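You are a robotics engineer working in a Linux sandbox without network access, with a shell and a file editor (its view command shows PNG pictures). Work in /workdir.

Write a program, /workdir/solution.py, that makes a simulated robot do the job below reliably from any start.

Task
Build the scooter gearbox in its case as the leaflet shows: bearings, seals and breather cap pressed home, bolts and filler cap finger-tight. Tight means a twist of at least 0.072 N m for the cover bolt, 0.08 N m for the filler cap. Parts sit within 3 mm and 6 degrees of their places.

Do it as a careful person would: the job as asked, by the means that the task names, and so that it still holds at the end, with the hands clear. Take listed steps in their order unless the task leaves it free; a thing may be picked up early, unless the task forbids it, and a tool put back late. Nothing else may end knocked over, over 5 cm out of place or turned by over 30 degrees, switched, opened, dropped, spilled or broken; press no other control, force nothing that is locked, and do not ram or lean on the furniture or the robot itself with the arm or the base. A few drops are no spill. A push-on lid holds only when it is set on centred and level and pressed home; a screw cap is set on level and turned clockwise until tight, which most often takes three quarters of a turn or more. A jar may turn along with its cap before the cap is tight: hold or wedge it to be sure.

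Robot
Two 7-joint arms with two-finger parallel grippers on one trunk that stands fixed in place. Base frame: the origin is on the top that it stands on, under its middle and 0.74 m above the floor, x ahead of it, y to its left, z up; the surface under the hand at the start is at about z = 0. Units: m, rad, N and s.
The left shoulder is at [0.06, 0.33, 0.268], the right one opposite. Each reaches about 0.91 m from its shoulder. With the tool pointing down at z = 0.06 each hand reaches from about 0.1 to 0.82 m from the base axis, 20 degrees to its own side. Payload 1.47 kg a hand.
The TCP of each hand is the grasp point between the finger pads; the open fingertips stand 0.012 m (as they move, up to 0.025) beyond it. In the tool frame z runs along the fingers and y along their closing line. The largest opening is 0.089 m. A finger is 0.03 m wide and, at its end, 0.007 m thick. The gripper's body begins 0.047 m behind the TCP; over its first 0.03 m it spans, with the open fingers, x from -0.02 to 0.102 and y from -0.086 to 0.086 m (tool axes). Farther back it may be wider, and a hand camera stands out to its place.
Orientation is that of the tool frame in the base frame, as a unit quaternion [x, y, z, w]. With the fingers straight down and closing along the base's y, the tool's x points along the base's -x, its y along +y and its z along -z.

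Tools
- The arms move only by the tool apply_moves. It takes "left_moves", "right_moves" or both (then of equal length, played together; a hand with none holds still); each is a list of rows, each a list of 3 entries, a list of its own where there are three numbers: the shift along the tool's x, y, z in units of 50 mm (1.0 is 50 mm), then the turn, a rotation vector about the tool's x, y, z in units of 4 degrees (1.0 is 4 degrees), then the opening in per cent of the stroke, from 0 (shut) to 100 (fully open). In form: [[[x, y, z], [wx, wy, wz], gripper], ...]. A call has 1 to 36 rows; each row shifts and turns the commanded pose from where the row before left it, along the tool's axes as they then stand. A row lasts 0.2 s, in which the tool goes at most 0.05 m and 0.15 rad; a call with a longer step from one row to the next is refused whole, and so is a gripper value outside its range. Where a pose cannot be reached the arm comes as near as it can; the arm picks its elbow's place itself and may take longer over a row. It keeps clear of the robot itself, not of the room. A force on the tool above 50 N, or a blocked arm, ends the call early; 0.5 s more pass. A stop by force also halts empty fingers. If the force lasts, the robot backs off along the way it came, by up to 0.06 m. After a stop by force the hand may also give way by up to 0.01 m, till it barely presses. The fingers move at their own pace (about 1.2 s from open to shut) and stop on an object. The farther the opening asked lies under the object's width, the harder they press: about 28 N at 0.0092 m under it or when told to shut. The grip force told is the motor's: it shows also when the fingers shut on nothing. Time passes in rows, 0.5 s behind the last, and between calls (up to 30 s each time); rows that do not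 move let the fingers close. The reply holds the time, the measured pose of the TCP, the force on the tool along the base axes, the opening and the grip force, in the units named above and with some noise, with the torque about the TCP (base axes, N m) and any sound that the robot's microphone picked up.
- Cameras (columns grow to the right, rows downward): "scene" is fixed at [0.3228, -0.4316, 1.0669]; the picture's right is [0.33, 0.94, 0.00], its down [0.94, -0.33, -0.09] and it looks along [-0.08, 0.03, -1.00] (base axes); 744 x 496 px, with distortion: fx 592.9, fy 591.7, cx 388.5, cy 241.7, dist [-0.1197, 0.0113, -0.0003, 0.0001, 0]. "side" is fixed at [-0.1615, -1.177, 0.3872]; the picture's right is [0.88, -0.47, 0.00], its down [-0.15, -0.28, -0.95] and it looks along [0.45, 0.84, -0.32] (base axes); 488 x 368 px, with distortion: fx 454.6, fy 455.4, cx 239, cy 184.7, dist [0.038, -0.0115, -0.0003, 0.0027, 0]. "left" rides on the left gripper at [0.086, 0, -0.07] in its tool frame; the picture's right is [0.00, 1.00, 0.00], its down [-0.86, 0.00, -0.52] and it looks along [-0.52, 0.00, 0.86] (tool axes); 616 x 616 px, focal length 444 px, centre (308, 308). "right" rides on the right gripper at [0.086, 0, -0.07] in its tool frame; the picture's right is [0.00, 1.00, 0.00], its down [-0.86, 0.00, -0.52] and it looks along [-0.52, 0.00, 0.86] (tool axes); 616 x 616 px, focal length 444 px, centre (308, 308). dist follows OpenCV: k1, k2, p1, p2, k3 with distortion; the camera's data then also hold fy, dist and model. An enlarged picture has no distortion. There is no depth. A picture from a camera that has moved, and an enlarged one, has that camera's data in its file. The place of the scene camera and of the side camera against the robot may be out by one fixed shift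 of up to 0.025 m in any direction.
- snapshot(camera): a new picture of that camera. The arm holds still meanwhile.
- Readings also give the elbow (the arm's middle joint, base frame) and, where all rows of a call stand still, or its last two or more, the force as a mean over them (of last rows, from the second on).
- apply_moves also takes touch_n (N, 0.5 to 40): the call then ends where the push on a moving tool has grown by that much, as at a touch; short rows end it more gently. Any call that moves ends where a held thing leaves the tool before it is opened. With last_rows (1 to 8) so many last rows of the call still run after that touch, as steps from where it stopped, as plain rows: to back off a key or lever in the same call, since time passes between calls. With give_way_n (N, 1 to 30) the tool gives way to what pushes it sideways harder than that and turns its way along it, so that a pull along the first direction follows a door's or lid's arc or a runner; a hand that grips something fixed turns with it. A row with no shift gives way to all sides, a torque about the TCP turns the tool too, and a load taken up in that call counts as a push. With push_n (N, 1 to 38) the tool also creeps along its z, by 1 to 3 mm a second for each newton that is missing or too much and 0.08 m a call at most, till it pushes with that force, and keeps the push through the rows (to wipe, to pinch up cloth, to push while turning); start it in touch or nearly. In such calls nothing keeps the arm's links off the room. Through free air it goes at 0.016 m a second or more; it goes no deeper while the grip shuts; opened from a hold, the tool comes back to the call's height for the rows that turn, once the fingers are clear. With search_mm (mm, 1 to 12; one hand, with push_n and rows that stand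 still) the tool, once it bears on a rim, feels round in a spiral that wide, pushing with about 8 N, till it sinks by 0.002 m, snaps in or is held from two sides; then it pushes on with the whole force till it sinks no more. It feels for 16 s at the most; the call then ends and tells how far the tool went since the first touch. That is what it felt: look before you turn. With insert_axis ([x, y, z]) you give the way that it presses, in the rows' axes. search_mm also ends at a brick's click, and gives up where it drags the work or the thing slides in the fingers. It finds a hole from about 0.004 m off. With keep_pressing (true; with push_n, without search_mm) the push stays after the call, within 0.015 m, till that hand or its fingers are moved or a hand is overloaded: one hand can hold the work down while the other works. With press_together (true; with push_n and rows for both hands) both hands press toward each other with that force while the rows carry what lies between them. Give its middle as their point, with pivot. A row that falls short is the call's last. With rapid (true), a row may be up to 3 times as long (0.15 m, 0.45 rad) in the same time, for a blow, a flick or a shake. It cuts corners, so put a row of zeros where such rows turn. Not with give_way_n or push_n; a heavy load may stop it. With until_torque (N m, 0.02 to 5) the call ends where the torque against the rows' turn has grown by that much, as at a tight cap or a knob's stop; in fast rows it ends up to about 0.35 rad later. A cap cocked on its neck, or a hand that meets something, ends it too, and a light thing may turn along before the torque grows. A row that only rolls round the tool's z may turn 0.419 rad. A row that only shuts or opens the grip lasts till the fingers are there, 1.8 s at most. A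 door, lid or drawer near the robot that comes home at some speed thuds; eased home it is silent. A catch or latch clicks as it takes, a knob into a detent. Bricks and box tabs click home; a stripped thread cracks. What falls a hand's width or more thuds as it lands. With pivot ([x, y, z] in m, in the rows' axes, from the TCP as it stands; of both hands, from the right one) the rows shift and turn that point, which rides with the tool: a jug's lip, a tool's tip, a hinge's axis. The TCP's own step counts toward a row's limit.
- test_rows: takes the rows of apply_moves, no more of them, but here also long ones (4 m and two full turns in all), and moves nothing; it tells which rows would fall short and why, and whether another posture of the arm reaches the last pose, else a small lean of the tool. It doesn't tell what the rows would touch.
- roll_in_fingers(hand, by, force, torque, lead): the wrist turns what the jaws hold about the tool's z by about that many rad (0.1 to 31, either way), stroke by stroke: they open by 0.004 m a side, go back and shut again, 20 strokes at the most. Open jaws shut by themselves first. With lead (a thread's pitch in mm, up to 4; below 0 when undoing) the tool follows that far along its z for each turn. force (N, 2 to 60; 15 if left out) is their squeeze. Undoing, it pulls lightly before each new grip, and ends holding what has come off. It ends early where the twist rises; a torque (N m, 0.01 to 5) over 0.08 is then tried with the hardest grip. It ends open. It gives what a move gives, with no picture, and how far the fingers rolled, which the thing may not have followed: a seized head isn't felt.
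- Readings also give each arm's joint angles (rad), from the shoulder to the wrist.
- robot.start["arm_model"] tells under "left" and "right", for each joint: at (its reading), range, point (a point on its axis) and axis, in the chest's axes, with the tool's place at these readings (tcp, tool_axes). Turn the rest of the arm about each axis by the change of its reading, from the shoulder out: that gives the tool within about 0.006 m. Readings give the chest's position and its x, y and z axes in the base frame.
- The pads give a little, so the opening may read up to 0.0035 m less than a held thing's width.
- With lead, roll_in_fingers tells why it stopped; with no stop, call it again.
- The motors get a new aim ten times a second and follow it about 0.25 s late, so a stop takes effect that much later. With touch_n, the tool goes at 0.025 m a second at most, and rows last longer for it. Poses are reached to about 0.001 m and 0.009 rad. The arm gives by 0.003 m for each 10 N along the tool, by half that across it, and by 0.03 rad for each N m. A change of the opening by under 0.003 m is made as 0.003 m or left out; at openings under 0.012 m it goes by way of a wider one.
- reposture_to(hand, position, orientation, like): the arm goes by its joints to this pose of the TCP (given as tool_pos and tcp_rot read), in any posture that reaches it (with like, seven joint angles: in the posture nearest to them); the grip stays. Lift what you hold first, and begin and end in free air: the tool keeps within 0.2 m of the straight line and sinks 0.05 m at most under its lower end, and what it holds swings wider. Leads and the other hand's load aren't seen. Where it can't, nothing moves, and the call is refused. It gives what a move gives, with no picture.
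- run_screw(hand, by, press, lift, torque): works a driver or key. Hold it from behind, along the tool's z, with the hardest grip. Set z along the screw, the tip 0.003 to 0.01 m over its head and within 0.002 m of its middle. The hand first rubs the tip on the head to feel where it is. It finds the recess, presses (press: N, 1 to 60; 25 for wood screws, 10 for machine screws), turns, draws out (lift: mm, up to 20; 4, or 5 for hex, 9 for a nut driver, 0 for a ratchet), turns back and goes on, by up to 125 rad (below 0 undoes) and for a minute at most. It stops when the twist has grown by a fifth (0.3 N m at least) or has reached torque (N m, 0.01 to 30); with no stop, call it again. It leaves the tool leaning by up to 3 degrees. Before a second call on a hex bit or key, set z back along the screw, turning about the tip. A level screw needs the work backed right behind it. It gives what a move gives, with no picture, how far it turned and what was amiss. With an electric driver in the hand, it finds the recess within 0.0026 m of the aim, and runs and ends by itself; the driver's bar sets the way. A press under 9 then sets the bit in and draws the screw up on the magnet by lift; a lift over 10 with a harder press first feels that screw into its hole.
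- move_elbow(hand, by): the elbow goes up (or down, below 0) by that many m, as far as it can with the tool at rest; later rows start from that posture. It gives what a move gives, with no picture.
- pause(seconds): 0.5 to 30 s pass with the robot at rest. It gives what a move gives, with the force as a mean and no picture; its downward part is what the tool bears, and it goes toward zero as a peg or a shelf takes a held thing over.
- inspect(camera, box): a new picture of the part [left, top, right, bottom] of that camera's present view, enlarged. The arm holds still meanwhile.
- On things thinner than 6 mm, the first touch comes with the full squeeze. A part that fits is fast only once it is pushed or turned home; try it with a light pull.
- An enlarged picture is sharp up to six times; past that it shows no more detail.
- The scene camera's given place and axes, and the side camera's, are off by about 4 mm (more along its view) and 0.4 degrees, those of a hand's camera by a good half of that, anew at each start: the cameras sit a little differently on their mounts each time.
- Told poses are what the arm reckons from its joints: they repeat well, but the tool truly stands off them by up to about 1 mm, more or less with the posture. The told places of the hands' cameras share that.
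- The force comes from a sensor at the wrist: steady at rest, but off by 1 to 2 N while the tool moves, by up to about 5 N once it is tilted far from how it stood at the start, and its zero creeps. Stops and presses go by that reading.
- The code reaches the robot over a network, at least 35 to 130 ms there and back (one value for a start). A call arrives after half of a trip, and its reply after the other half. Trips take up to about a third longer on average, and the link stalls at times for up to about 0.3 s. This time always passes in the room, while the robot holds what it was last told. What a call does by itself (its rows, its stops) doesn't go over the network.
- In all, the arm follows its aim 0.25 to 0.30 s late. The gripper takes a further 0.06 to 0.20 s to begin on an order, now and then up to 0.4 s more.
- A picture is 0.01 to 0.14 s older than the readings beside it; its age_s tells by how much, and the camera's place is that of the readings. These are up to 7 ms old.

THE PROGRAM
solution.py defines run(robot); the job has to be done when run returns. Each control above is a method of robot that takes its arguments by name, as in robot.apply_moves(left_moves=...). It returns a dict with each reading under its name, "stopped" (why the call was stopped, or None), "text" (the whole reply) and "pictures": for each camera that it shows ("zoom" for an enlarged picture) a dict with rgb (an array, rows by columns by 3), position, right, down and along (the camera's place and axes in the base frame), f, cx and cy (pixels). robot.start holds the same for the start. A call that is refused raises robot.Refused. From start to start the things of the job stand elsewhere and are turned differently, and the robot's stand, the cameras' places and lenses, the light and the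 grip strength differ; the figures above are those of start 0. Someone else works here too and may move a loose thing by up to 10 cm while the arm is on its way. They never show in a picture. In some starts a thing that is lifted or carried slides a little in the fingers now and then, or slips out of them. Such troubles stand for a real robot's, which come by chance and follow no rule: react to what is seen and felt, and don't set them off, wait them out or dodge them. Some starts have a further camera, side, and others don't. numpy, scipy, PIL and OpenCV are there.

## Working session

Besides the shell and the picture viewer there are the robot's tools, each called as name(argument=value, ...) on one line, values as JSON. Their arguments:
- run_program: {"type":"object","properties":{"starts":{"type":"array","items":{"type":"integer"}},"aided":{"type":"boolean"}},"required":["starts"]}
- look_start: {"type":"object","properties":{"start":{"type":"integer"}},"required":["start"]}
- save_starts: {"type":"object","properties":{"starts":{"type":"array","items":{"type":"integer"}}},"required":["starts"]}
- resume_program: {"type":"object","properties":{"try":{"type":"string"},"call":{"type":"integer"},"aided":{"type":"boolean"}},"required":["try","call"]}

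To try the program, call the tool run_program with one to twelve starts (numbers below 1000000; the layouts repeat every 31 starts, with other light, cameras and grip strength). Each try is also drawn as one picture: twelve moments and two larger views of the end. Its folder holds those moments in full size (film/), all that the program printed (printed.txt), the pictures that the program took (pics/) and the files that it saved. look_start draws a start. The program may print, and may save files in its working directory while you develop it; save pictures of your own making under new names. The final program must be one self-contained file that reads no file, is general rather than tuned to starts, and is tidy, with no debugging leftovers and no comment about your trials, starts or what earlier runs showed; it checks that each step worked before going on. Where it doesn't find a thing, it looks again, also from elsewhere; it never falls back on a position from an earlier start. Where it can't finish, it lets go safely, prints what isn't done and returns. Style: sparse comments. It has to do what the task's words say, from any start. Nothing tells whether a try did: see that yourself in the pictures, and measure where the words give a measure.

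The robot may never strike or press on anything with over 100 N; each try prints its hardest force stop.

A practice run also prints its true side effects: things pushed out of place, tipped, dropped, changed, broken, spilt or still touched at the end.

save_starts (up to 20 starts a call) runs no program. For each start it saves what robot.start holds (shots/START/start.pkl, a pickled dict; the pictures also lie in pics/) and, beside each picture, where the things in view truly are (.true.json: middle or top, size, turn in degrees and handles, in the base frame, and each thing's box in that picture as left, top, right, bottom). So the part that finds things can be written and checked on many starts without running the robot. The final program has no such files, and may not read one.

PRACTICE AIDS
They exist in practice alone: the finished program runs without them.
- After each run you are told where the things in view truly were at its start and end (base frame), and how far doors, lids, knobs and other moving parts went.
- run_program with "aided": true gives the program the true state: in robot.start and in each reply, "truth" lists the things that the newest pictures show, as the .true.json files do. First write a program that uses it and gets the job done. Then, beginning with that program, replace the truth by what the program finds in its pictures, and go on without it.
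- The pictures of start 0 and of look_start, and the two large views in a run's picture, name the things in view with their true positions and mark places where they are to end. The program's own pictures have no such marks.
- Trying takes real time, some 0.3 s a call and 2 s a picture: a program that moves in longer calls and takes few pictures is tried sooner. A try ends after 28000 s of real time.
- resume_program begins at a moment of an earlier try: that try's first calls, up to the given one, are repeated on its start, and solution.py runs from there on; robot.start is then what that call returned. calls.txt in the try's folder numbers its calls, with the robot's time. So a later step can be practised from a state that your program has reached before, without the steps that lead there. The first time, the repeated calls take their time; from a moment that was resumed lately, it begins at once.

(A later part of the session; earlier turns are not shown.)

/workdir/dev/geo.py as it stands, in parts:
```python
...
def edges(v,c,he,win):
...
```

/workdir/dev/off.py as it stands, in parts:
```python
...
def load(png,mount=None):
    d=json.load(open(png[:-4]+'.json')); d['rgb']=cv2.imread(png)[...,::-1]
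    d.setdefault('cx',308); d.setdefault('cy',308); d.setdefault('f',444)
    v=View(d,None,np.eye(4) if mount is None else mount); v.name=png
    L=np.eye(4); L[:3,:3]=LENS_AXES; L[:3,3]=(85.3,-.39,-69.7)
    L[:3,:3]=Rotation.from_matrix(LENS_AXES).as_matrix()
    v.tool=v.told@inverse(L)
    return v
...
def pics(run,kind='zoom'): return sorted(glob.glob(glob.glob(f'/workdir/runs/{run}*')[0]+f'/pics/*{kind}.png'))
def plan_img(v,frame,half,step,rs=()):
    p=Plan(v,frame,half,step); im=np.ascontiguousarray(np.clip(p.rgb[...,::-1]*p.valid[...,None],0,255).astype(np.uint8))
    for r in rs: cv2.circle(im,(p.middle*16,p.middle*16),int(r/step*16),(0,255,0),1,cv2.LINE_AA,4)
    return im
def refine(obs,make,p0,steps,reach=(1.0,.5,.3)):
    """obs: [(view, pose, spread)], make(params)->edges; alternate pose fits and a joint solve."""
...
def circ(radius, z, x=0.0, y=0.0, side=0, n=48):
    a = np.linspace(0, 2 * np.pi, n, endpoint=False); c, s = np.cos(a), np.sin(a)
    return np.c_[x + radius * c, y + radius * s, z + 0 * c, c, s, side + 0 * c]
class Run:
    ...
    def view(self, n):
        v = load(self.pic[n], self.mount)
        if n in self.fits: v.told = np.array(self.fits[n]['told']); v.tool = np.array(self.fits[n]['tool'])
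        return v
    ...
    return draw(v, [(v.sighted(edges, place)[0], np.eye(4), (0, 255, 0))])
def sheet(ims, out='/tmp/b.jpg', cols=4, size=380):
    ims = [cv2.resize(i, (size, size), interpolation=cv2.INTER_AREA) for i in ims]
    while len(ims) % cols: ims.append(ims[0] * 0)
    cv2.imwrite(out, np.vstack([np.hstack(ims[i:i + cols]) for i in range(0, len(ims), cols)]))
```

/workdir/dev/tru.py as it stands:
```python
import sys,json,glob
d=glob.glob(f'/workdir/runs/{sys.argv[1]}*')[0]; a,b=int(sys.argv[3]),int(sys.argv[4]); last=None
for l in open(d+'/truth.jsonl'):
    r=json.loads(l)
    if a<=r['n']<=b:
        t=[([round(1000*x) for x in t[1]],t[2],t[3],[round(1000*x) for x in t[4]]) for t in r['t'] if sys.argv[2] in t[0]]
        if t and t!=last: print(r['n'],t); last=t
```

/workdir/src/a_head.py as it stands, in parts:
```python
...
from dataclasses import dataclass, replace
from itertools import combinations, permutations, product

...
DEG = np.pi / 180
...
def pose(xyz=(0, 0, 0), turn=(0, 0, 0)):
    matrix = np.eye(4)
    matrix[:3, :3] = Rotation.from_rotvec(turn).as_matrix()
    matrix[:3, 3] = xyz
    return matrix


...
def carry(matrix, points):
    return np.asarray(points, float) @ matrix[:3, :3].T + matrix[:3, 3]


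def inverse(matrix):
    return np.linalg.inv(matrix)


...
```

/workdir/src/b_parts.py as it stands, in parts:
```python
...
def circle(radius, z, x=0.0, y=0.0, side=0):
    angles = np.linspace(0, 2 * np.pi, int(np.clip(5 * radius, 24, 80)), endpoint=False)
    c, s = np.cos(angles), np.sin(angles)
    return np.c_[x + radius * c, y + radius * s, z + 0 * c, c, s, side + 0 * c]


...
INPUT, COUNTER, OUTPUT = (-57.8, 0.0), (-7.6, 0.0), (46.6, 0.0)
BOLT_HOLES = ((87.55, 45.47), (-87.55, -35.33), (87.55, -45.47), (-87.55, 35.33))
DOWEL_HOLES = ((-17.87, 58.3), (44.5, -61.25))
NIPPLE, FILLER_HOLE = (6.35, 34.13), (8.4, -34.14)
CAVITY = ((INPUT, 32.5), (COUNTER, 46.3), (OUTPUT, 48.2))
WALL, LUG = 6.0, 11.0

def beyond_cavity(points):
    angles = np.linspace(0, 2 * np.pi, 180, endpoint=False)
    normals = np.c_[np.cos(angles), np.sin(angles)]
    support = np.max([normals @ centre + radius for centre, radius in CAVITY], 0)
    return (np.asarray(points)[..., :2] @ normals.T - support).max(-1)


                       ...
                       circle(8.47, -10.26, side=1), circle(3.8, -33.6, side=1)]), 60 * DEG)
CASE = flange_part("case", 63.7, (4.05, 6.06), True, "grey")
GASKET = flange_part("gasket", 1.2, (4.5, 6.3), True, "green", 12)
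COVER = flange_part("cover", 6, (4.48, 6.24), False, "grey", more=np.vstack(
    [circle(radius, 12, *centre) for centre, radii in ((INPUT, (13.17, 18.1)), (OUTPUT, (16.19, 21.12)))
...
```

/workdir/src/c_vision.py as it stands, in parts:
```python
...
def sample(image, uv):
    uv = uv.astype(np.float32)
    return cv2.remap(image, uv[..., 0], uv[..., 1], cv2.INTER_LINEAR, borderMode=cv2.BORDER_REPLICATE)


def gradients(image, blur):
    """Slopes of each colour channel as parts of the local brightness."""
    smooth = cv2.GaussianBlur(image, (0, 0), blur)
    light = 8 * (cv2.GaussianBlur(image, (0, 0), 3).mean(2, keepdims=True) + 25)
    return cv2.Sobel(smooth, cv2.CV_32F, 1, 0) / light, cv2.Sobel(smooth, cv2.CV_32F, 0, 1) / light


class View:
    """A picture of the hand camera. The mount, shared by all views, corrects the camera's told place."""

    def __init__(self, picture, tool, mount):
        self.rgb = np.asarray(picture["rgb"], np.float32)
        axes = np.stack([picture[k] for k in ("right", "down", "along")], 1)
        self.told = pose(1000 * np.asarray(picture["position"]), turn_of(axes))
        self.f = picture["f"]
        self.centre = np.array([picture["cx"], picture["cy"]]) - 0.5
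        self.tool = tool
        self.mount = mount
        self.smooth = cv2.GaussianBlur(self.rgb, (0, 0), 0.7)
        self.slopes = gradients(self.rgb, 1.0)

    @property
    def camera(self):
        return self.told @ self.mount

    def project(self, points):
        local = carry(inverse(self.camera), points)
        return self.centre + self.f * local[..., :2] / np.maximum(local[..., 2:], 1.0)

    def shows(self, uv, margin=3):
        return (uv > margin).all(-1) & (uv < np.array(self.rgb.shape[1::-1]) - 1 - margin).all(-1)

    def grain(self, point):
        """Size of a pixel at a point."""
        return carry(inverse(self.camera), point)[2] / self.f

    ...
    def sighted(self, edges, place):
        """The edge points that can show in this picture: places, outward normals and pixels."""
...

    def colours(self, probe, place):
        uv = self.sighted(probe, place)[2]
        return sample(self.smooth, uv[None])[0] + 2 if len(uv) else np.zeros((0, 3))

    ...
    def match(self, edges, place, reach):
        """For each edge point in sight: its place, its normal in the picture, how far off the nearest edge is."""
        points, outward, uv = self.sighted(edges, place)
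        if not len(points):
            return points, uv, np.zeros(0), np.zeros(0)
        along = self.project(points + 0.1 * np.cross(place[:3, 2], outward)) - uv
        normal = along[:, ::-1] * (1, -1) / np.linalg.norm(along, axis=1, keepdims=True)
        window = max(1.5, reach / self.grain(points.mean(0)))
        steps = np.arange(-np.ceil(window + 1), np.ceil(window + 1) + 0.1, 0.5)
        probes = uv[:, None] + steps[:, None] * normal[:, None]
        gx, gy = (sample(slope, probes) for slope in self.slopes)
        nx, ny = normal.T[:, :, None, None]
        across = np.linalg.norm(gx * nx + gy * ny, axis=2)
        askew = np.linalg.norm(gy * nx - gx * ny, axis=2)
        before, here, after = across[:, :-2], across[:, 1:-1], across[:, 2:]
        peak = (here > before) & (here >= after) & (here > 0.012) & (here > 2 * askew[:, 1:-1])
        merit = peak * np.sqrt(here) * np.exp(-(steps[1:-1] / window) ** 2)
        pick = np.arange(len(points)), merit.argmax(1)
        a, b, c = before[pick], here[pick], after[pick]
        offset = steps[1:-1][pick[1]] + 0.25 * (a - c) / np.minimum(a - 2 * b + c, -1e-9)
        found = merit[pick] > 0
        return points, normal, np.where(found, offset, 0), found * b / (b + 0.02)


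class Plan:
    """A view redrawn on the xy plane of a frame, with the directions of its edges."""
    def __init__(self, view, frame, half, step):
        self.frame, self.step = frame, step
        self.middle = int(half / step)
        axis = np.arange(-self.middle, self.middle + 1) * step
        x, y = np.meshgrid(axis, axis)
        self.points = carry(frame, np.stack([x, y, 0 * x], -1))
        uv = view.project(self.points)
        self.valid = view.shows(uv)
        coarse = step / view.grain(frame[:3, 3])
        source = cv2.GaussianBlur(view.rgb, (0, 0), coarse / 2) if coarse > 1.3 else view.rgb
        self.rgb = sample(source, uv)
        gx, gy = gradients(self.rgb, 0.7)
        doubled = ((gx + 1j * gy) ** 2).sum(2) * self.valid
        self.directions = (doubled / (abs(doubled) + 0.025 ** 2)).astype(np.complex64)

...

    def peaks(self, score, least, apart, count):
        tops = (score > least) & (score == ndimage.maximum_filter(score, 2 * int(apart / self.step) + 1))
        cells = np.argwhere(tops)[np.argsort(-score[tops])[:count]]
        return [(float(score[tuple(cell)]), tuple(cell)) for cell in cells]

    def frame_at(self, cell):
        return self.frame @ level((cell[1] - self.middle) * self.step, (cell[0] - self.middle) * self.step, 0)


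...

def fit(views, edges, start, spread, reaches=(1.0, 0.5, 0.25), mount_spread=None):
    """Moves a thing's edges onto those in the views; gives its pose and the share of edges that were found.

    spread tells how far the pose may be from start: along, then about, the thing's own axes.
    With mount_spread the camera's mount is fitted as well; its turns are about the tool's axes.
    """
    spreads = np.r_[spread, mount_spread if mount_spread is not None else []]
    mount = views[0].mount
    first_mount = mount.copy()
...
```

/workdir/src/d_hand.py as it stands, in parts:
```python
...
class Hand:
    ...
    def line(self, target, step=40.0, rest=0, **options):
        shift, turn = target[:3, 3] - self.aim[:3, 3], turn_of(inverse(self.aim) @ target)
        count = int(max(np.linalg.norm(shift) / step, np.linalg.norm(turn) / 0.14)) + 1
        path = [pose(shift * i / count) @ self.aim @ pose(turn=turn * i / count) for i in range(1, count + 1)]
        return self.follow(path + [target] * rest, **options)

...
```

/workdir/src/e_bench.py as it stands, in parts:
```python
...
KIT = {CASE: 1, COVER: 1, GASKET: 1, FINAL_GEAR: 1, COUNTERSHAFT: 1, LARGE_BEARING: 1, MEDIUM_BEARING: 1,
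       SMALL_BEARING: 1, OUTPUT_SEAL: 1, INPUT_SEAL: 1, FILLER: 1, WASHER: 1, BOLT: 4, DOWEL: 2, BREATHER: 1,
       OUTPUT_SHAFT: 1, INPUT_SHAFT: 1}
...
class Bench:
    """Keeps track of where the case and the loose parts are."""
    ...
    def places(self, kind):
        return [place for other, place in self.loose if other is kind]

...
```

```bash
cd /workdir && cat > dev/t9.py <<'EOF'
import resource,time
exec(open('/workdir/dev/off.py').read())
exec(compile(open('/workdir/src/e_bench.py').read(),'e','exec'))
def note(*a): pass
def rss(): return resource.getrusage(resource.RUSAGE_SELF).ru_maxrss//1024
print('start',rss())
P=pics(sys.argv[1])[:12]
views=[load(p) for p in P]; print(views[0].rgb.shape,'views',rss())
b=Bench(None)
for k in KIT:
    t=time.process_time(); b.note(views,[k]); print(k.name,len(b.places(k)),rss(),round(time.process_time()-t,1),[np.round(p[:3,3],1) for p in b.places(k)])
EOF
python dev/t9.py 031_start314; ps aux --sort=-rss | head -5 | cut -c1-200
```

```text
start 93
(616, 616, 3) views 320
case 1 423 3.4 [array([ 241.3, -429.3,   64. ])]
cover 1 423 3.4 [array([ 170.9, -163.8,    5.3])]
gasket 1 423 3.4 [array([ 361.2, -113.7,   13.2])]
final gear 1 453 4.7 [array([ 238.1, -626.1,   22. ])]
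countershaft 1 453 4.5 [array([ 421.5, -416.6,   58. ])]
large bearing 1 453 1.9 [array([  24.1, -669.3,   12. ])]
medium bearing 1 453 1.8 [array([ 133.2, -681.5,   11. ])]
small bearing 1 453 1.7 [array([  92.1, -492.5,   10. ])]
output seal 1 453 1.8 [array([ 346.7, -719.6,    9. ])]
input seal 1 453 1.8 [array([ 438.8, -559.3,    9. ])]
filler cap 1 453 0.7 [array([ 251.8, -770.6,   21. ])]
thrust washer 1 453 1.8 [array([ 348.6, -589.5,   16. ])]
bolt 4 453 1.8 [array([ 423.8, -680.2,   36. ]), array([ 410. , -609.8,   36. ]), array([ 430.3, -716. ,   36. ]), array([ 416.8, -644.5,   36. ])]
dowel 2 453 1.7 [array([ 160.2, -610.1,   18. ]), array([ 168.8, -753. ,   18. ])]
breather cap 1 453 3.1 [array([ 426.8, -770.8,   15. ])]
output shaft 1 453 1.8 [array([ 406.5, -500.5,   98. ])]
input shaft 1 453 1.8 [array([ 436.1, -333.2,   88. ])]
USER       PID %CPU %MEM    VSZ   RSS TTY      STAT START   TIME COMMAND
root         1  0.3  0.3  66136 13752 ?        S<Ll 01:33   2:05 /process_api --firecracker-init --addr 0.0.0.0:2024 --max-ws-buffer-size 32768 --block-local-connections --log-vsock-port 5002 --contro
agent    21417  0.0  0.1   7112  4232 ?        R    10:20   0:00 ps aux --sort=-rss
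agent      449  0.0  0.0   5924  3412 ?        Ss   01:33   0:00 bash /dev/fd/3
```

```bash
cd /workdir && cat > dev/t10.py <<'EOF'
exec(open('/workdir/dev/off.py').read())
ims=[]
for run,n in (('031_start314',610),('031_start337',657)):
    r=Run(run); v=r.view(n); pl=np.array(r.fits[n]['found'])
    step=0.14; p=Plan(v,pl,104,step); im=np.ascontiguousarray(np.clip(p.rgb[...,::-1]*p.valid[...,None],0,255).astype(np.uint8))
    for e in GASKET.edges: cv2.circle(im,(int((e[0]/step+p.middle)*16),int((e[1]/step+p.middle)*16)),20,(0,0,255),-1,cv2.LINE_AA,4)
    im=im[p.middle-540:p.middle+530]
    for x in range(-100,101,10): cv2.putText(im,str(x),(int(x/step+p.middle)-10,540),0,0.5,(255,255,255),1); cv2.line(im,(int(x/step+p.middle),545),(int(x/step+p.middle),555),(255,255,255))
    ims.append(im)
cv2.imwrite('/tmp/b.jpg',ims[0])
EOF
python dev/t10.py
```

```text
(no output)
```

View /tmp/b.jpg

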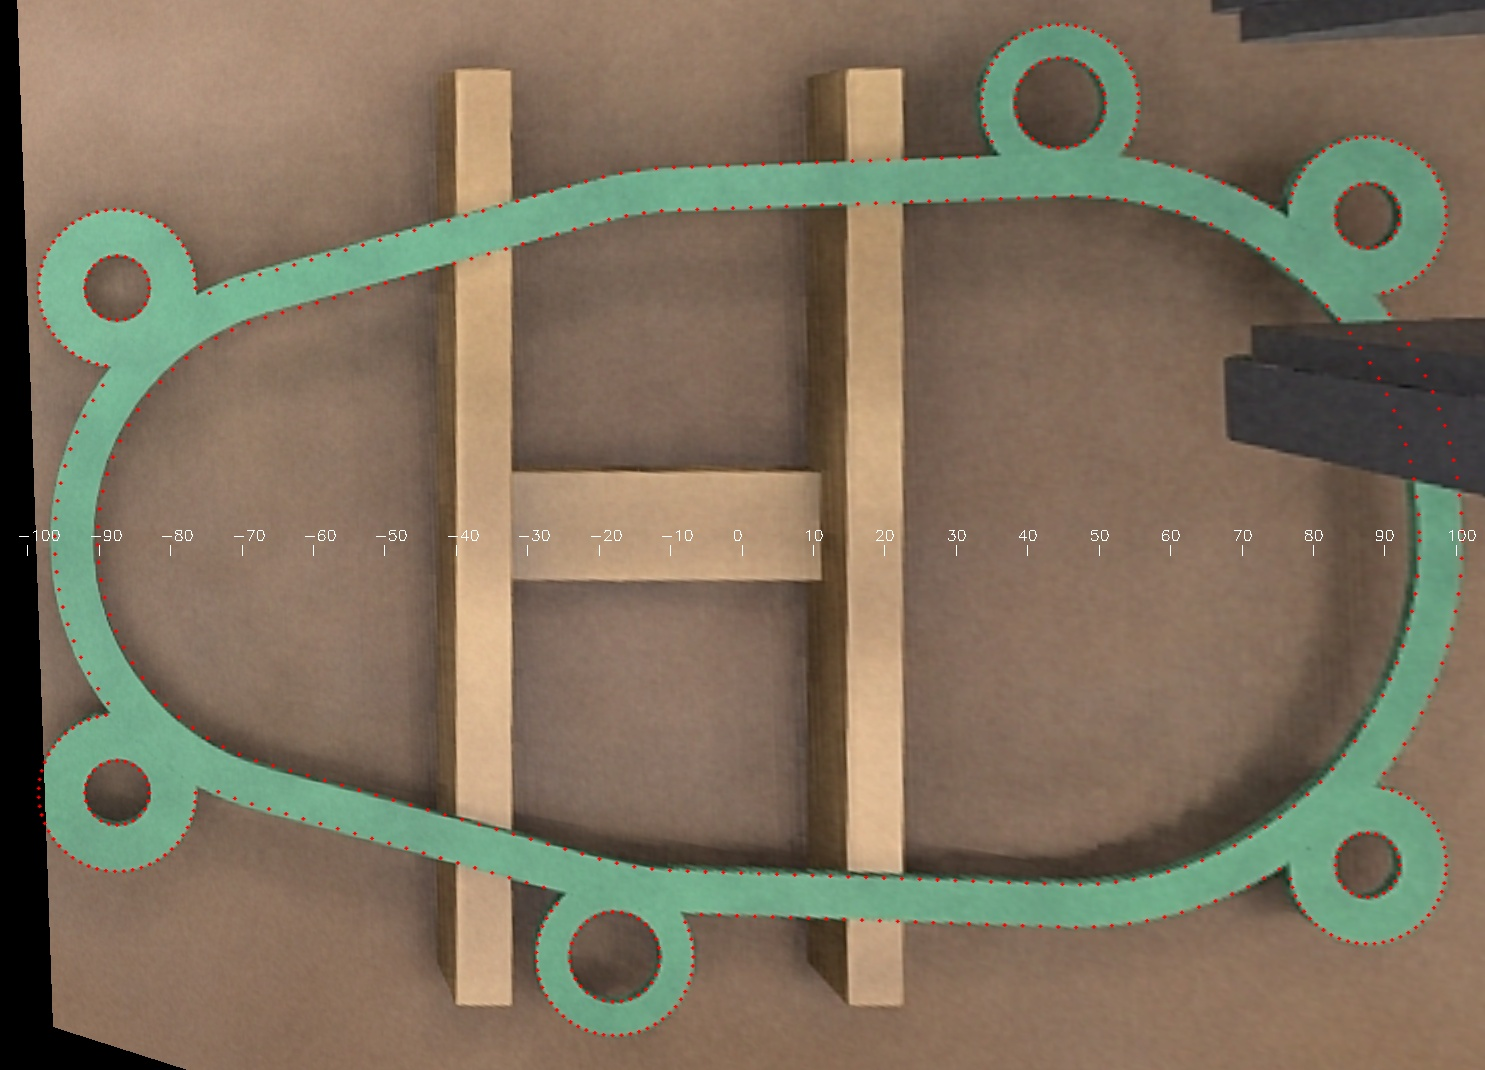

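```bash
cd /workdir && rm -rf src_old && cp -r src src_old && python - <<'EOF'
import re
p='/workdir/src/c_vision.py'; s=open(p).read()
s=s.replace('''def gradients(image, blur):
    """Slopes of each colour channel as parts of the local brightness."""
    smooth = cv2.GaussianBlur(image, (0, 0), blur)
    light = 8 * (cv2.GaussianBlur(image, (0, 0), 3).mean(2, keepdims=True) + 25)
    return cv2.Sobel(smooth, cv2.CV_32F, 1, 0) / light, cv2.Sobel(smooth, cv2.CV_32F, 0, 1) / light
''','''def gradients(image, blur):
    """Slopes of each colour channel as parts of the local brightness."""
    image = image.astype(np.float32)
    light = 8 * (cv2.GaussianBlur(image.mean(2), (0, 0), 3)[..., None] + 25)
    cv2.GaussianBlur(image, (0, 0), blur, dst=image)
    return cv2.Sobel(image, cv2.CV_32F, 1, 0) / light, cv2.Sobel(image, cv2.CV_32F, 0, 1) / light


def edge_directions(image, blur):
    """The doubled angle of the edge at each pixel, as a vector that is shorter where the edge is faint."""
    gx, gy = gradients(image, blur)
    xx, yy, xy = (np.einsum("ijk,ijk->ij", a, b) for a, b in ((gx, gx), (gy, gy), (gx, gy)))
    return np.dstack([xx - yy, 2 * xy]) / (np.hypot(xx - yy, 2 * xy)[..., None] + (0.0175 / blur) ** 2)


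def doubled(normals):
    x, y = normals.T
    return np.c_[x * x - y * y, 2 * x * y]
''')
s=s.replace('''        self.rgb = np.asarray(picture["rgb"], np.float32)
''','''        self.rgb = np.ascontiguousarray(picture["rgb"])
''')
s=s.replace('''        self.smooth = cv2.GaussianBlur(self.rgb, (0, 0), 0.7)
        self.slopes = gradients(self.rgb, 1.0)

''','''        self.smooth = cv2.GaussianBlur(self.rgb, (0, 0), 0.7)

    @cached_property
    def slopes(self):
        return gradients(self.rgb, 1.0)

''')
s=s.replace('''sample(self.smooth, uv[None])[0] + 2 if''','''sample(self.smooth, uv[None])[0] + 2.0 if''')
s=s.replace('''        along = self.project(points + 0.1 * np.cross(place[:3, 2], outward)) - uv
        normal = along[:, ::-1] * (1, -1) / np.linalg.norm(along, axis=1, keepdims=True)
''','''        normal = self.across(points, np.cross(place[:3, 2], outward))
''')
s=s.replace('''    def colours(self, probe, place):''','''    def across(self, points, tangents):
        """The normals of edges in the picture."""
        along = self.project(points + 0.1 * tangents) - self.project(points)
        return along[:, ::-1] * (1, -1) / np.linalg.norm(along, axis=1, keepdims=True)

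    def colours(self, probe, place):''')
a=s.index('        axis = np.arange(-self.middle'); b=s.index('    def peaks(self')
s=s[:a]+'''        corner = inverse(view.camera) @ self.frame_at((0, 0))
        lens = np.array([(view.f, 0, view.centre[0]), (0, view.f, view.centre[1]), (0, 0, 1)])
        warp = partial(cv2.warpPerspective, M=lens @ corner[:3, (0, 1, 3)] * (step, step, 1),
                       dsize=(2 * self.middle + 1,) * 2, flags=cv2.WARP_INVERSE_MAP | cv2.INTER_LINEAR)
        self.valid = warp(np.pad(np.ones(np.subtract(view.rgb.shape[:2], 8), np.uint8), 4))
        coarse = step / view.grain(frame[:3, 3])
        source = cv2.GaussianBlur(view.rgb, (0, 0), coarse / 2) if coarse > 1.3 else view.rgb
        self.directions = edge_directions(warp(source, borderMode=cv2.BORDER_REPLICATE), 0.7) * self.valid[..., None]

    def response(self, edges):
        """How well the edges fit, from 0 to 1, with their origin at each cell."""
        cells = edges[:, :2] / self.step
        half = int(abs(cells).max()) + 2
        kernel = np.zeros((2 * half + 1, 2 * half + 1, 2), np.float32)
        column, row = (np.round(cells).astype(int) + half).T
        np.add.at(kernel, (row, column), doubled(edges[:, 3:5]) / len(edges))
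        return sum(cv2.filter2D(self.directions[..., i].copy(), -1, kernel[..., i].copy(), borderType=cv2.BORDER_CONSTANT)
                   for i in (0, 1))

    def agreement(self, edges):
        """How well edges given in the plan's frame fit, from 0 to 1."""
        column, row = np.clip(np.round(edges[:, :2] / self.step).astype(int) + self.middle, 0, 2 * self.middle).T
        fits = self.directions[row, column] * doubled(edges[:, 3:5])
        return float(fits.sum() / max(self.valid[row, column].sum(), 0.6 * len(edges)))

'''+s[b:]
s=s.replace('''def fit(views, edges, start''','''def search_about(view, kind, place, pivot, spread):
    """Likely poses of a part that has shifted along and turned about the axes of a pivot by up to about spread."""
    points, outward, _ = view.sighted(kind.edges, place)
    few = slice(None, None, len(points) // 250 + 1)
    expected = doubled(view.across(points[few], np.cross(place[:3, 2], outward[few])))
    arms = carry(inverse(pivot), points[few])
    random = np.random.default_rng(0)
    best = np.zeros((12, 6))
    for scale, blur in ((1, 1), (0.4, 0.8), (0.2, 0.55), (0.08, 0.35)):
        field = edge_directions(view.rgb, max(0.8, blur * max(0.35, kind.radius / 70) / view.grain(place[:3, 3])))
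        changes = best[:, None] + scale * np.asarray(spread) * random.normal(size=(len(best), 400, 6))
        changes[:, 0] = best
        scores = []
        for family in changes:
            shifted = arms @ Rotation.from_rotvec(family[:, 3:]).as_matrix().mT + family[:, None, :3]
            uv = view.project(carry(pivot, shifted))
            fits = (sample(field, uv) * expected).sum(2) * view.shows(uv)
            scores.append(fits.mean(1) - 0.003 * ((family / spread) ** 2).sum(1))
        best = changes[np.arange(len(best)), np.argmax(scores, 1)]
    order = np.argsort(-np.max(scores, 1))
    return [pivot @ pose(change[:3], change[3:]) @ inverse(pivot) @ place for change in best[order[:5]]]


def fit(views, edges, start''')
open(p,'w').write(s)
p='/workdir/src/a_head.py'; s=open(p).read()
s=s.replace('from itertools import','from functools import cached_property, partial\nfrom itertools import')
open(p,'w').write(s)
p='/workdir/dev/off.py'; s=open(p).read()
s=s.replace('''    p=Plan(v,frame,half,step); im=np.ascontiguousarray(np.clip(p.rgb[...,::-1]*p.valid[...,None],0,255).astype(np.uint8))
''','''    p=Plan(v,frame,half,step); a=np.arange(-p.middle,p.middle+1)*step; x,y=np.meshgrid(a,a)
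    im=np.ascontiguousarray(sample(v.rgb,v.project(carry(frame,np.stack([x,y,0*x],-1))))[...,::-1]*p.valid[...,None])
''')
open(p,'w').write(s)
EOF
python -c "import numpy,cv2,scipy;print(numpy.__version__,cv2.__version__,scipy.__version__)"; python dev/t9.py 031_start314; cat dev/t8.py
```

```text
2.3.5 4.12.0 1.16.1
start 94
(616, 616, 3) views 124
case 1 272 3.0 [array([ 241.3, -429.3,   64. ])]
cover 1 281 2.8 [array([ 170.9, -163.8,    5.3])]
gasket 1 281 2.8 [array([ 361.2, -113.7,   13.2])]
final gear 1 291 3.2 [array([ 238.1, -626.1,   22. ])]
countershaft 1 291 3.0 [array([ 421.5, -416.6,   58. ])]
large bearing 1 291 1.2 [array([  24.1, -669.3,   12. ])]
medium bearing 1 291 1.1 [array([ 133.2, -681.5,   11. ])]
small bearing 1 291 1.1 [array([  92.1, -492.5,   10. ])]
output seal 1 291 1.2 [array([ 346.7, -719.6,    9. ])]
input seal 1 291 1.2 [array([ 438.8, -559.3,    9. ])]
filler cap 1 291 0.5 [array([ 251.8, -770.6,   21. ])]
thrust washer 1 291 1.2 [array([ 348.6, -589.5,   16. ])]
bolt 4 291 1.2 [array([ 423.8, -680.2,   36. ]), array([ 410. , -609.8,   36. ]), array([ 430.3, -716. ,   36. ]), array([ 416.8, -644.5,   36. ])]
dowel 2 291 1.2 [array([ 160.2, -610.1,   18. ]), array([ 168.8, -753. ,   18. ])]
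breather cap 1 291 2.0 [array([ 426.8, -770.8,   15. ])]
output shaft 1 291 1.2 [array([ 406.5, -500.5,   98. ])]
input shaft 1 291 1.3 [array([ 436.1, -333.2,   88. ])]
exec(open('/workdir/dev/off.py').read())
runs=[Run(r) for r in ('015_start0','015_start9','021_start0')]
def gather(name,sp_rest,sp_hand):
    obs=[]
    for r in runs:
        for n,f in r.fits.items():
            if f['kind']==[name] and f['by']!='locate' and not f['others']:
                v=r.view(n); v.mount=np.array(f['mount']); P=np.array(f['found'])
                if f['by']!='check_hold' and name not in('gasket','cover'): P=level(*np.array(f['start'])[:3,3],yaw_of(P)); P[2,3]=KIND.top
                obs.append((v,P,np.array(sp_hand if f['by']=='check_hold' else sp_rest)))
    return obs
def report(name,obs,make,p0,steps,reach):
    p,poses=refine(obs,make,p0,np.array(steps),reach); print(name,p)
    for o,q in zip(obs,poses):
        g=fit([o[0]],make(p),q,(1,1,1,.02,.02,.01)); print('   ',g[0][:3,3],(g[0]-q)[:3,3],g[0][:2,2]/DEG,round(g[1],2))
    return [overlay(o[0],make(p),q) for o,q in zip(obs,poses)]
ims=[]
KIND=OUTPUT_SHAFT
obs=gather('output shaft',(2,2,.2,.01,.01,.001),(2,2,1,.02,.02,.001))
make=lambda p: np.vstack([circ(p[0],0),circ(p[1],p[2],side=1),circ(p[3],p[2],side=1),circ(p[3],p[4],side=1)])
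ims+=report('out',obs,make,(6.22,9.75,-68,12.8,-82),(.2,.5,2,.5,2),(1,.7,.4,.3))[:4]
ims+=[o[0].rgb[...,::-1].astype(np.uint8) for o in obs[:4]]
sheet(ims,cols=4,size=480)
KIND=COUNTERSHAFT
obs=gather('countershaft',(2,2,.2,.01,.01,.05),(2,2,1,.02,.02,.05))
make=lambda p: np.vstack([circ(p[0],0),repeated(circ(p[1],p[2],p[3],n=24),6)])
report('counter',obs,make,(5.56,4.88,-33.7,22.0),(.2,.3,1,.5),(.7,.4,.3))
```

```bash
cd /workdir && cat > dev/t11.py <<'EOF'
exec(open('/workdir/dev/off.py').read())
runs=[Run('031_start%d'%s) for s in (313,314,337,339)]
C=np.array([INPUT,COUNTER,OUTPUT])
def cont(r):
    out=[]
    t1=np.arccos((r[0]-r[1])/(C[1,0]-C[0,0])); t2=np.arccos((r[1]-r[2])/(C[2,0]-C[1,0]))
    def arc(i,a,b,n):
        t=np.linspace(a,b,n); return np.c_[C[i,0]+r[i]*np.cos(t),r[i]*np.sin(t),0*t,np.cos(t),np.sin(t),0*t]
    def seg(i,j,t,n): return np.linspace(arc(i,t,t,1)[0],arc(j,t,t,1)[0],n)
    h=np.vstack([arc(2,0.03,t2,28),seg(2,1,t2,20),arc(1,t2,t1,5),seg(1,0,t1,20),arc(0,t1,np.pi-.03,18)])
    return np.vstack([h,h*(1,-1,1,1,-1,1)])
H=np.array(BOLT_HOLES+DOWEL_HOLES)
def gather(name,bys):
    obs=[]
    for r in runs:
        for n,f in r.fits.items():
            if f['kind']==[name] and f['by'] in bys and f['share']>0.55:
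                v=r.view(n); obs.append((v,np.array(f['found']),np.array((2,2,1,.01,.01,.02))))
    return obs
o0=cont(np.array([32.5,46.3,48.2])+6); keep=np.linalg.norm(o0[:,None,:2]-H,axis=2).min(1)>12.5
lk=[beyond_cavity(circ(11,0,*h))>7.5 for h in H]
def make(p,hollow=True):
    e=[cont(p[:3])] if hollow else []
    e+=[cont(p[:3]+p[3])[keep]]
    hs=H.copy(); hs[[0,2],0]+=p[7]; hs[0,1]+=p[8]; hs[2,1]-=p[8]; hs[[1,3],0]+=p[9]; hs[3,1]+=p[10]; hs[1,1]-=p[10]
    for i,h in enumerate(hs): e+=[circ(p[4],0,*h)[lk[i]],circ(p[5] if i<4 else p[6],0,*h,n=24)]
    return np.vstack(e)
obs=gather('gasket',('<genexpr>','sight')); print(len(obs))
p,poses=refine(obs[:10],make,(33,46.3,48.2,6,11,4.5,6.3,0,0,0,0),np.array([.5]*7+[.2]*4),(1,.6,.35)); print(p)
obs=gather('cover',('<genexpr>','sight')); print(len(obs))
p,poses=refine(obs[:10],lambda p: make(p,False),(33,46.3,48.2,6,11,4.48,6.24,0,0,0,0),np.array([.5,.5,.5,.01,.5,.5,.5]+[.2]*4),(1,.6,.35)); print(p)
obs=[]
for r in runs:
    ns=[n for n,f in r.fits.items() if f['kind']==['case'] and f['by']=='locate']
    for n in ns[:12:4]: obs.append((r.view(n),np.array(r.fits[n]['found']),np.array((2,2,1,.01,.01,.02))))
p,poses=refine(obs,make,(33,46.3,48.2,6,11,4.05,6.06,0,0,0,0),np.array([.5]*7+[.2]*4),(1,.6,.35)); print(p)
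EOF
time python dev/t11.py
```

```text
8
[33.06 46.1  48.05  6.15 11.11  4.57  6.37  0.04  0.03  0.03  0.  ]
6
[33.22 46.24 48.2   6.   11.16  4.35  6.17  0.02  0.01 -0.03  0.02]
[33.03 46.08 48.05  6.21 11.15  3.94  5.87 -0.01  0.01  0.04 -0.01]
real	0m33.166s
user	0m51.168s
sys	0m0.309s
```

```bash
cd /workdir && python - <<'EOF'
p='/workdir/src/b_parts.py'; s=open(p).read()
s=s.replace('CAVITY = ((INPUT, 32.5), (COUNTER, 46.3), (OUTPUT, 48.2))','CAVITY = ((INPUT, 33.05), (COUNTER, 46.1), (OUTPUT, 48.05))')
s=s.replace('WALL, LUG = 6.0, 11.0','WALL, LUG = 6.15, 11.13')
s=s.replace('(4.05, 6.06)','(4.0, 5.97)').replace('(4.5, 6.3)','(4.57, 6.37)').replace('(4.48, 6.24)','(4.4, 6.2)')
open(p,'w').write(s)
EOF
cat > dev/t12.py <<'EOF'
import time
exec(open('/workdir/dev/off.py').read())
exec(compile(open('/workdir/src/e_bench.py').read(),'e','exec'))
K={k.name:k for k in KIT}
def leeway(kind, across, along, tilt): return across, across, along, tilt, tilt, 0.05 if kind.period else 1e-3
def regain(v,kind,expected,tool):
    pads=tool@pose((0,0,21))
    gs=search_about(v,kind,expected,pads,(1.5,0.3,3,2.5*DEG,5*DEG,2*DEG))
    return max((fit([v],kind.edges,g,leeway(kind,1,1,0.04)) for g in gs),key=lambda e:e[1])
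if __name__=='__main__':
  for run,n in (('031_start339',553),('031_start339',581),('031_start337',315),('031_start337',343),('031_start314',631)):
    r=Run(run); f=r.fits[n]; kind=K[f['kind'][0]]; v=r.view(n)
    ref=[g for m,g in r.fits.items() if m<n and g['by']=='learn_hold'][-1]
    exp=v.tool@inverse(np.array(ref['tool']))@np.array(ref['found'])
    t=time.process_time(); pl,sh=regain(v,kind,exp,v.tool); s=inverse(v.tool)@pl
    print(run,n,kind.name,pl[:3,3],s[:3,3],s[:2,2]/DEG,round(sh,2),round(time.process_time()-t,1))
  rng=np.random.default_rng(1)
  for run in sys.argv[1:]:
    r=Run(run); done=set()
    for n,f in r.fits.items():
        if f['by']!='check_hold' or f['kind'][0] in done: continue
        kind=K[f['kind'][0]]; done.add(kind.name); v=r.view(n); true,sh0=fit([v],kind.edges,np.array(f['found']),leeway(kind,1,1,.02)); pads=v.tool@pose((0,0,21)); out=[]
        for _ in range(4):
            d=pose((rng.uniform(-2,2),0,rng.uniform(-2,5)),rng.uniform(-1,1,3)*(3,8,2)*DEG)
            exp=pads@inverse(d)@inverse(pads)@true
            pl,sh=regain(v,kind,exp,v.tool); foot=(0,0,-kind.height); e=carry(pl,foot)-carry(true,foot)
            out.append(f'{np.hypot(*e[:2]):.1f}/{e[2]:.1f}/{np.linalg.norm((pl-true)[:2,2])/DEG:.1f}/{sh:.2f}')
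        print(kind.name.ljust(15),f'{sh0:.2f}',*out)
EOF
time python dev/t12.py 031_start313 031_start337
```

```text
031_start339 553 gasket [ 240.64 -425.46  120.  ] [ 5.52 49.58 31.05] [-5.83  7.45] 0.43 0.6
031_start339 581 gasket [ 367.65 -139.14   19.52] [ 4.91 49.9  24.24] [-5.78  0.3 ] 0.54 0.6
031_start337 315 countershaft [ 240.04 -424.15  177.51] [ 0.47 -0.26 16.99] [ 1.06 -3.86] 0.73 0.5
031_start337 343 countershaft [ 384.82 -423.91   69.2 ] [ 0.45 -0.21 17.2 ] [ 2.38 -3.3 ] 0.76 0.5
031_start314 631 gasket [ 239.68 -430.58  133.98] [ 0.52 49.14 16.64] [-3.8   0.68] 0.59 0.6
small bearing   0.84 0.0/0.0/0.0/0.87 0.0/0.0/0.0/0.87 0.0/-0.0/0.0/0.85 0.0/0.0/0.0/0.87
medium bearing  0.97 0.0/0.0/0.0/0.97 0.0/0.0/0.0/0.98 0.0/0.0/0.0/0.98 0.0/0.0/0.0/0.98
large bearing   0.98 0.0/0.0/0.0/0.99 0.0/0.0/0.0/0.99 0.0/0.0/0.0/0.99 0.0/0.0/0.0/0.99
output shaft    0.88 0.0/0.0/0.0/0.93 0.0/-0.0/0.0/0.90 0.0/-0.0/0.0/0.92 0.0/0.1/0.1/0.92
input shaft     0.98 0.0/-0.1/0.1/0.98 0.0/-0.1/0.1/0.98 0.0/-0.1/0.1/0.98 0.0/-0.0/0.0/0.98
countershaft    0.67 0.0/-0.0/0.0/0.68 0.0/-0.0/0.0/0.67 0.0/0.0/0.0/0.67 0.0/-0.0/0.0/0.67
final gear      0.61 0.0/0.0/0.0/0.61 0.0/0.0/0.0/0.61 0.0/0.0/0.0/0.61 0.0/-0.0/0.0/0.61
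thrust washer   0.91 0.1/-0.1/0.1/0.92 0.1/-0.1/0.1/0.92 0.2/-0.2/0.2/0.92 0.2/-0.2/0.2/0.92
dowel           1.00 0.2/0.2/0.1/1.00 0.1/0.1/0.1/1.00 0.1/-0.1/0.1/1.00 0.0/-0.0/0.0/1.00
gasket          0.54 0.0/-0.0/0.0/0.54 0.0/0.0/0.0/0.54 0.0/-0.0/0.0/0.54 0.0/-0.0/0.0/0.54
cover           0.79 0.0/-0.0/0.0/0.79 0.0/0.0/0.0/0.79 0.0/0.0/0.0/0.79 0.0/-0.0/0.0/0.79
bolt            0.82 0.0/-0.0/0.0/0.84 0.0/-0.0/0.0/0.83 0.0/-0.0/0.0/0.83 0.0/-0.0/0.0/0.83
output seal     0.93 0.1/0.1/0.1/0.96 0.1/0.1/0.1/0.96 0.0/-0.0/0.1/0.96 0.0/0.0/0.1/0.96
input seal      0.94 0.0/0.0/0.1/0.95 0.0/0.0/0.0/0.95 0.0/-0.0/0.1/0.96 0.0/0.0/0.1/0.96
breather cap    0.91 0.0/-0.0/0.0/0.91 0.1/-0.1/0.1/0.93 0.0/-0.0/0.0/0.91 0.0/-0.0/0.0/0.94
filler cap      0.83 0.1/-0.1/0.1/0.83 0.1/-0.1/0.1/0.83 0.1/-0.1/0.0/0.83 0.1/-0.1/0.0/0.83
small bearing   0.85 0.0/-0.0/0.0/0.89 0.0/-0.0/0.0/0.88 0.0/-0.0/0.0/0.88 0.0/0.0/0.0/0.89
medium bearing  0.98 0.0/0.0/0.0/0.98 0.0/-0.0/0.0/0.98 0.0/-0.0/0.0/0.98 0.0/-0.0/0.0/0.98
large bearing   0.99 0.0/-0.0/0.0/0.99 0.0/-0.0/0.0/0.99 0.0/0.0/0.0/0.99 0.0/-0.0/0.0/0.99
output shaft    0.80 0.0/0.0/0.0/0.90 0.0/0.0/0.0/0.90 0.0/0.0/0.0/0.91 0.0/0.0/0.0/0.90
input shaft     0.95 0.0/-0.1/0.0/1.00 0.0/0.0/0.0/0.98 0.0/-0.0/0.0/0.98 0.0/0.0/0.1/0.98
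countershaft    0.68 0.0/-0.0/0.0/0.68 0.0/-0.0/0.0/0.68 0.0/-0.0/0.0/0.68 0.0/-0.0/0.0/0.68
final gear      0.66 0.0/0.0/0.0/0.66 0.0/0.0/0.0/0.66 0.0/0.0/0.0/0.66 0.0/0.0/0.0/0.66
thrust washer   0.88 0.1/-0.2/0.1/0.92 0.2/-0.2/0.2/0.95 0.3/-0.3/0.3/0.94 0.2/-0.2/0.2/0.94
dowel           1.00 0.2/-0.1/0.1/1.00 0.2/-0.2/0.2/1.00 0.2/0.1/0.1/1.00 0.2/-0.1/0.1/1.00
gasket          0.62 0.0/-0.0/0.0/0.62 0.0/-0.0/0.0/0.62 0.0/-0.0/0.0/0.63 0.0/-0.0/0.0/0.63
cover           0.80 0.0/0.0/0.0/0.80 0.0/0.0/0.0/0.80 0.0/0.0/0.0/0.80 0.0/0.0/0.0/0.80
bolt            0.89 0.0/-0.0/0.0/0.89 0.0/-0.0/0.0/0.89 0.0/-0.1/0.0/0.89 0.0/-0.0/0.0/0.89
output seal     0.94 0.0/-0.0/0.0/0.94 0.0/0.0/0.0/0.94 0.1/0.1/0.1/0.97 0.0/0.0/0.0/0.95
input seal      0.95 0.0/-0.0/0.0/0.96 0.0/-0.0/0.0/0.97 0.0/-0.0/0.1/0.96 0.0/-0.0/0.1/0.98
breather cap    0.90 0.0/0.0/0.1/0.93 0.0/0.0/0.1/0.93 0.0/-0.0/0.0/0.89 0.0/0.0/0.0/0.86
filler cap      0.90 0.1/-0.1/0.1/0.92 0.1/-0.1/0.1/0.92 0.1/-0.1/0.1/0.92 0.1/-0.1/0.1/0.92
real	0m55.269s
user	0m53.273s
sys	0m1.154s
```

```bash
cd /workdir && python - <<'EOF'
import re,collections
import numpy as np
D=collections.defaultdict(list)
for s in (313,314,337,339):
    seat=None; last={}; 
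    for l in open(f'runs/031_start{s}/log.txt'):
        if '#####' in l: seat=int(l.split()[1]); name=' '.join(l.split()[2:])
        if l.startswith('   sight'): last[seat,name,'s']=re.sub(r' +',' ',l[l.index('['):].strip()).replace('[ ','[')
        if l.startswith('   press'): last[seat,name,'p']=re.sub(r' +',' ',l[9:].strip()).replace('[ ','[')
    for k,v in last.items(): D[k].append(v)
for k in sorted(D): print(k[0],k[1][:8],k[2],' | '.join(D[k]))
EOF
```

```text
0 small be p -0.23 [-5.9 3.5 28.9] True | 0.96 [-5.9 1.2 27.2] True | -0.01 [-8.9 2.6 41. ] True | 0.25 [-8.9 3.9 41.8] True
0 small be s [0.09 -0.23 -0.08] [-0.07 -0.12] 0.93 | [0.09 -0.3 0.49] [-0.06 0.06] 0.90 | [-0.02 0.24 -0.09] [0. -0.01] 0.94 | [0.5 0.24 -0.24] [-0.19 -0.35] 0.92
1 medium b p 0.13 [-6.9 -0.1 28.5] True | 0.80 [-9.2 3. 42.3] True | 0.15 [-5.6 3.1 30. ] True | 0.70 [-4.4 3. 28.2] True
1 medium b s [0.08 -0.53 0.2 ] [-0.06 0.04] 1.00 | [0.29 -0.15 0.32] [-0.11 0.05] 1.00 | [-0.47 0.06 -0. ] [-0.1 0.03] 1.00 | [0.36 0.04 0.55] [-0.26 -0.02] 1.00
2 large be p 0.25 [-5.7 3.1 27.7] True | 1.08 [-7.4 4.7 29.6] True | 0.21 [-6.8 4.4 40.4] True | 0.84 [-9.5 5.5 37.4] True
2 large be s [-0.13 -0.25 -0.02] [0.05 0.07] 1.00 | [-0.04 -0.12 0.57] [0.03 0.01] 1.00 | [-0.05 -0.29 0.65] [-0.07 -0.05] 1.00 | [0.05 0.1 0.57] [-0.14 0.14] 0.99
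3 output s s [-0.12 -0.82 0.31] [0.1 0.12] 0.98 | [-0.15 -0.22 0.3 ] [0.06 0.03] 0.88 | [0.23 -0.55 0.92] [-0.01 0.06] 0.94 | [-0.28 -0.67 0.41] [-0.1 0.08] 0.93
4 input sh s [0.04 -0.12 -0.72] [-0.12 -0.75] 0.95 | [0.59 0.23 0.2 ] [-0.29 -0.6 ] 0.98 | [0.18 0.31 0.12] [-0. -0.61] 0.95 | [-0.05 -0.04 0.02] [-0.16 -0.54] 0.90
5 counters s [0.03 -0.22 0.42] [-0.09 0.03] 0.74 | [-0.18 -0.21 0.75] [-0.1 -0. ] 0.78 | [-0.06 -0.4 0.67] [-0.02 -0.06] 0.83 | [-0.08 -0.46 0.38] [-0.15 -0.19] 0.75
6 final ge s [-0.08 -0.36 0.08] [0.19 -0.09] 0.72 | [0.04 -0.26 0.59] [0.01 -0. ] 0.74 | [0.02 -0.4 -0.36] [0.07 -0.12] 0.73 | [0.03 -0.9 -0.22] [-0.13 -0.1 ] 0.72
7 thrust w s [0.35 -0.83 0.3 ] [-0.01 -0.15] 0.81 | [-0.05 -0.45 0.98] [0.06 -0.13] 0.82 | [0.72 -0.22 -0.11] [-0.01 -0.11] 0.85 | [0.42 -0.52 0.54] [-0.16 -0.27] 0.84
8 dowel p -0.01 [-5.8 4.2 37.4] False | 0.83 [-6.6 3.7 47.9] False | 0.13 [-8.8 2.9 37.6] False | 0.79 [-7.3 3.5 47.9] False
8 dowel s [-0.31 -0.2 -0.4 ] [0.04 0.04] 1.00 | [-0.07 0.24 0.46] [0.16 0.04] 0.98 | [0.21 -0.32 0.24] [0.1 -0.19] 0.98 | [0.19 -0.17 0.26] [0.71 -0.75] 1.00
9 dowel p -0.40 [-3.4 4.2 38.1] False | 0.29 [-3.5 3. 38. ] False | -0.22 [-2.5 4.9 37.9] False | 0.12 [-3.3 3.6 39.2] False
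9 dowel s [0.58 -0.38 -0.27] [0.25 0.2 ] 0.96 | [0.51 -0.31 -0.12] [0.13 0.06] 1.00 | [0.48 -0.04 0.08] [0.24 0.01] 0.98 | [0.67 -0.12 -0.3 ] [0.28 -0.07] 0.96
10 gasket s [-0.15 -0.55 0.85] [-0.06 -0.16] 0.64 | [0.34 -0.12 0.78] [-0.21 0.01] 0.68 | [0.89 -0.03 0.23] [-0.18 -0.06] 0.61
11 cover s [0.43 0.37 0.07] [0.21 -0.09] 0.78 | [-0.5 0.64 -0. ] [0. 0.05] 0.85 | [-0.29 0.15 -0.42] [-0.02 -0.16] 0.85
12 bolt s [0.72 -0.06 1.58] [0.19 -0.08] 0.90 | [1.3 -0.25 1.62] [1.2 0.91] 0.91 | [1.16 -0.11 2. ] [0.57 1.51] 0.92
13 bolt s [2.16 -0.26 1.84] [2.69 0.68] 0.74 | [0.09 -0.22 0.34] [-1.03 -0.7 ] 0.88 | [0.93 -0.18 1.15] [-0.74 -0.49] 0.92
14 bolt s [1.19 -0.53 1. ] [1.25 0.29] 0.95 | [0.48 -0.56 1.39] [1.14 0.69] 0.95 | [-0.28 -0.13 -0.47] [-0.31 0.59] 0.84
15 bolt s [0.7 0.78 2.16] [0.26 2.36] 0.79 | [0.81 0.1 1.79] [0.88 -0.23] 0.85 | [0.73 0.23 0.74] [-0.54 -0.6 ] 0.84
16 output s p 0.28 [-7. 3.4 26.8] True | 1.02 [-4.1 1.3 27. ] True | 0.63 [-8.8 4.6 32.8] True
16 output s s [-0.33 -0.19 0.36] [0.23 -0.72] 0.58 | [0.24 -0.76 0.58] [0.34 -1.13] 0.68 | [-0.03 -0.48 0.8 ] [0.06 -1.53] 0.68
17 input se p 0.31 [-3.4 -0.2 30.5] True | 0.77 [-0.8 -0.3 14.6] True | 0.44 [-4.3 0.5 27.2] True
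17 input se s [0.39 -1.23 2.11] [0.24 -1.4 ] 0.66 | [0.34 -0.75 2.29] [-0.15 -1.5 ] 0.65 | [0.24 -1.2 2.38] [-0.47 -1.77] 0.67
18 breather p -0.25 [-5.5 1.3 13.6] True | 0.23 [-7.7 5.3 26.7] True | -0.04 [-5. 4. 27.9] True
18 breather s [0.48 -0.42 0.12] [-0.04 -0.06] 0.96 | [0.18 0.28 0.49] [-0.2 0.02] 0.90 | [0.26 -0.03 0.54] [-0.13 -0.02] 0.94
19 filler c s [-0.2 -0.89 0.35] [0.23 -0.01] 0.93 | [-0.21 -0.42 0.63] [-0.02 0.03] 0.99 | [0.13 -0.17 0.19] [-0.09 0.06] 0.96
```

```bash
cd /workdir && grep -n -B4 -A6 "left the tool" runs/031_start314/log.txt | cut -c1-330; python dev/tru.py 031_start314 "final gear" 0 500; for p in "input shaft" dowel bolt; do grep -A1 "wide" runs/031_start314/log.txt | grep hold; break; done
```

```text
465-   grip 29.50 [-0.3  -0.1   0.59] [0.5 0.7 0.3]
466-364 inspec box=[172, 240, 437, 505]
467-   ref [ 0.06 -0.35 16.71] [-0.02 -0.17 16.7 ] [ 0.1  -0.17 16.55] [0.   0.03] 0.72 0.71
468-365 apply_ r6 d=[  0.   0. -25.] w=[0. 0. 0.] g=0.0 -> t=557 p=[ 237.6 -627.5   63.4] yaw=123.9 tilt=[-0.1 -0.1] F=[ 0.1  0.  -3.7] T=[ 0.    0.01 -0.01] o=29.5/28
469:366 apply_ r5 d=[   0.    0. -177.] w=[0. 0. 0.] g=0.0 -> t=558 p=[ 238.  -627.9  178.3] yaw=123.9 tilt=[-0.  -0.3] F=[ 0.1  0.2 -0.3] T=[-0.01  0.01 -0.01] o=0.0/18 STOP stopped in row 4 (right hand): the held thing left the tool; the commanded pose is now the measured one
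470-   TROUBLE the part slipped out of the fingers
471-367 apply_ r2 d=[0. 0. 0.] w=[0. 0. 0.] g=8.0 -> t=560 p=[ 238.  -628.   178.3] yaw=123.9 tilt=[-0.1 -0.1] F=[ 0.1  0.1 -0.2] T=[ 0.    0.02 -0.01] o=7.9/0
472-368 apply_ r7 d=[  0.1   0.1 -30. ] w=[0. 0. 0.] g=8.0 -> t=562 p=[ 238.1 -627.5  208.9] yaw=123.9 tilt=[-0.1 -0.1] F=[ 0.   0.1 -0.2] T=[-0.01  0.   -0.02] o=7.9/0
473-369 apply_ r1 d=[  0.1   0.1 -31.7] w=[0. 0. 0.] g=8.0 -> t=563 p=[ 237.9 -627.5  240.2] yaw=123.9 tilt=[-0.1 -0.1] F=[-0.3  0.2 -0.3] T=[-0.03 -0.03 -0.01] o=7.9/0
474-370 repost -> t=566 p=[ 149.7 -670.6  260.2] yaw=0.1 tilt=[-15.    0.2] F=[ 0.6 -0.1  0.1] T=[ 0.03  0.08 -0.01] o=7.9/0
475-371 apply_ r2 d=[0. 0. 0.] w=[0. 0. 0.] g=8.0 -> t=568 p=[ 149.9 -670.7  260.3] yaw=0.2 tilt=[-14.9   0.1] F=[0.6 0.  0.1] T=[ 0.02  0.08 -0.01] o=7.9/0
5 [([238, -627, 11], -94.0, 0, [0, 22])]
364 [([237, -627, 11], -94.0, 0, [0, 22])]
372 [([237, -617, 11], -97.0, 0, [0, 22])]
402 [([238, -617, 11], -97.0, 0, [0, 22])]
407 [([240, -477, 139], -128.0, 0, [128, 150])]
410 [([239, -477, 128], -128.0, 0, [117, 139])]
443 [([240, -477, 54], -128.0, 0, [43, 65])]
   hold [-0.21 -0.17 -3.54] [-0.06 -0.03  2.98] -2.32 [ 1.03 -0.12] 0.98
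   hold [ 0.03 -0.2  12.4 ] [0.02 0.01 1.48] -1.09 [ 0.12 -0.17] 1.00
   hold [-0.21 -0.17 18.75] [-0.03  0.07  2.26] -1.55 [0.09 0.32] 0.83
```

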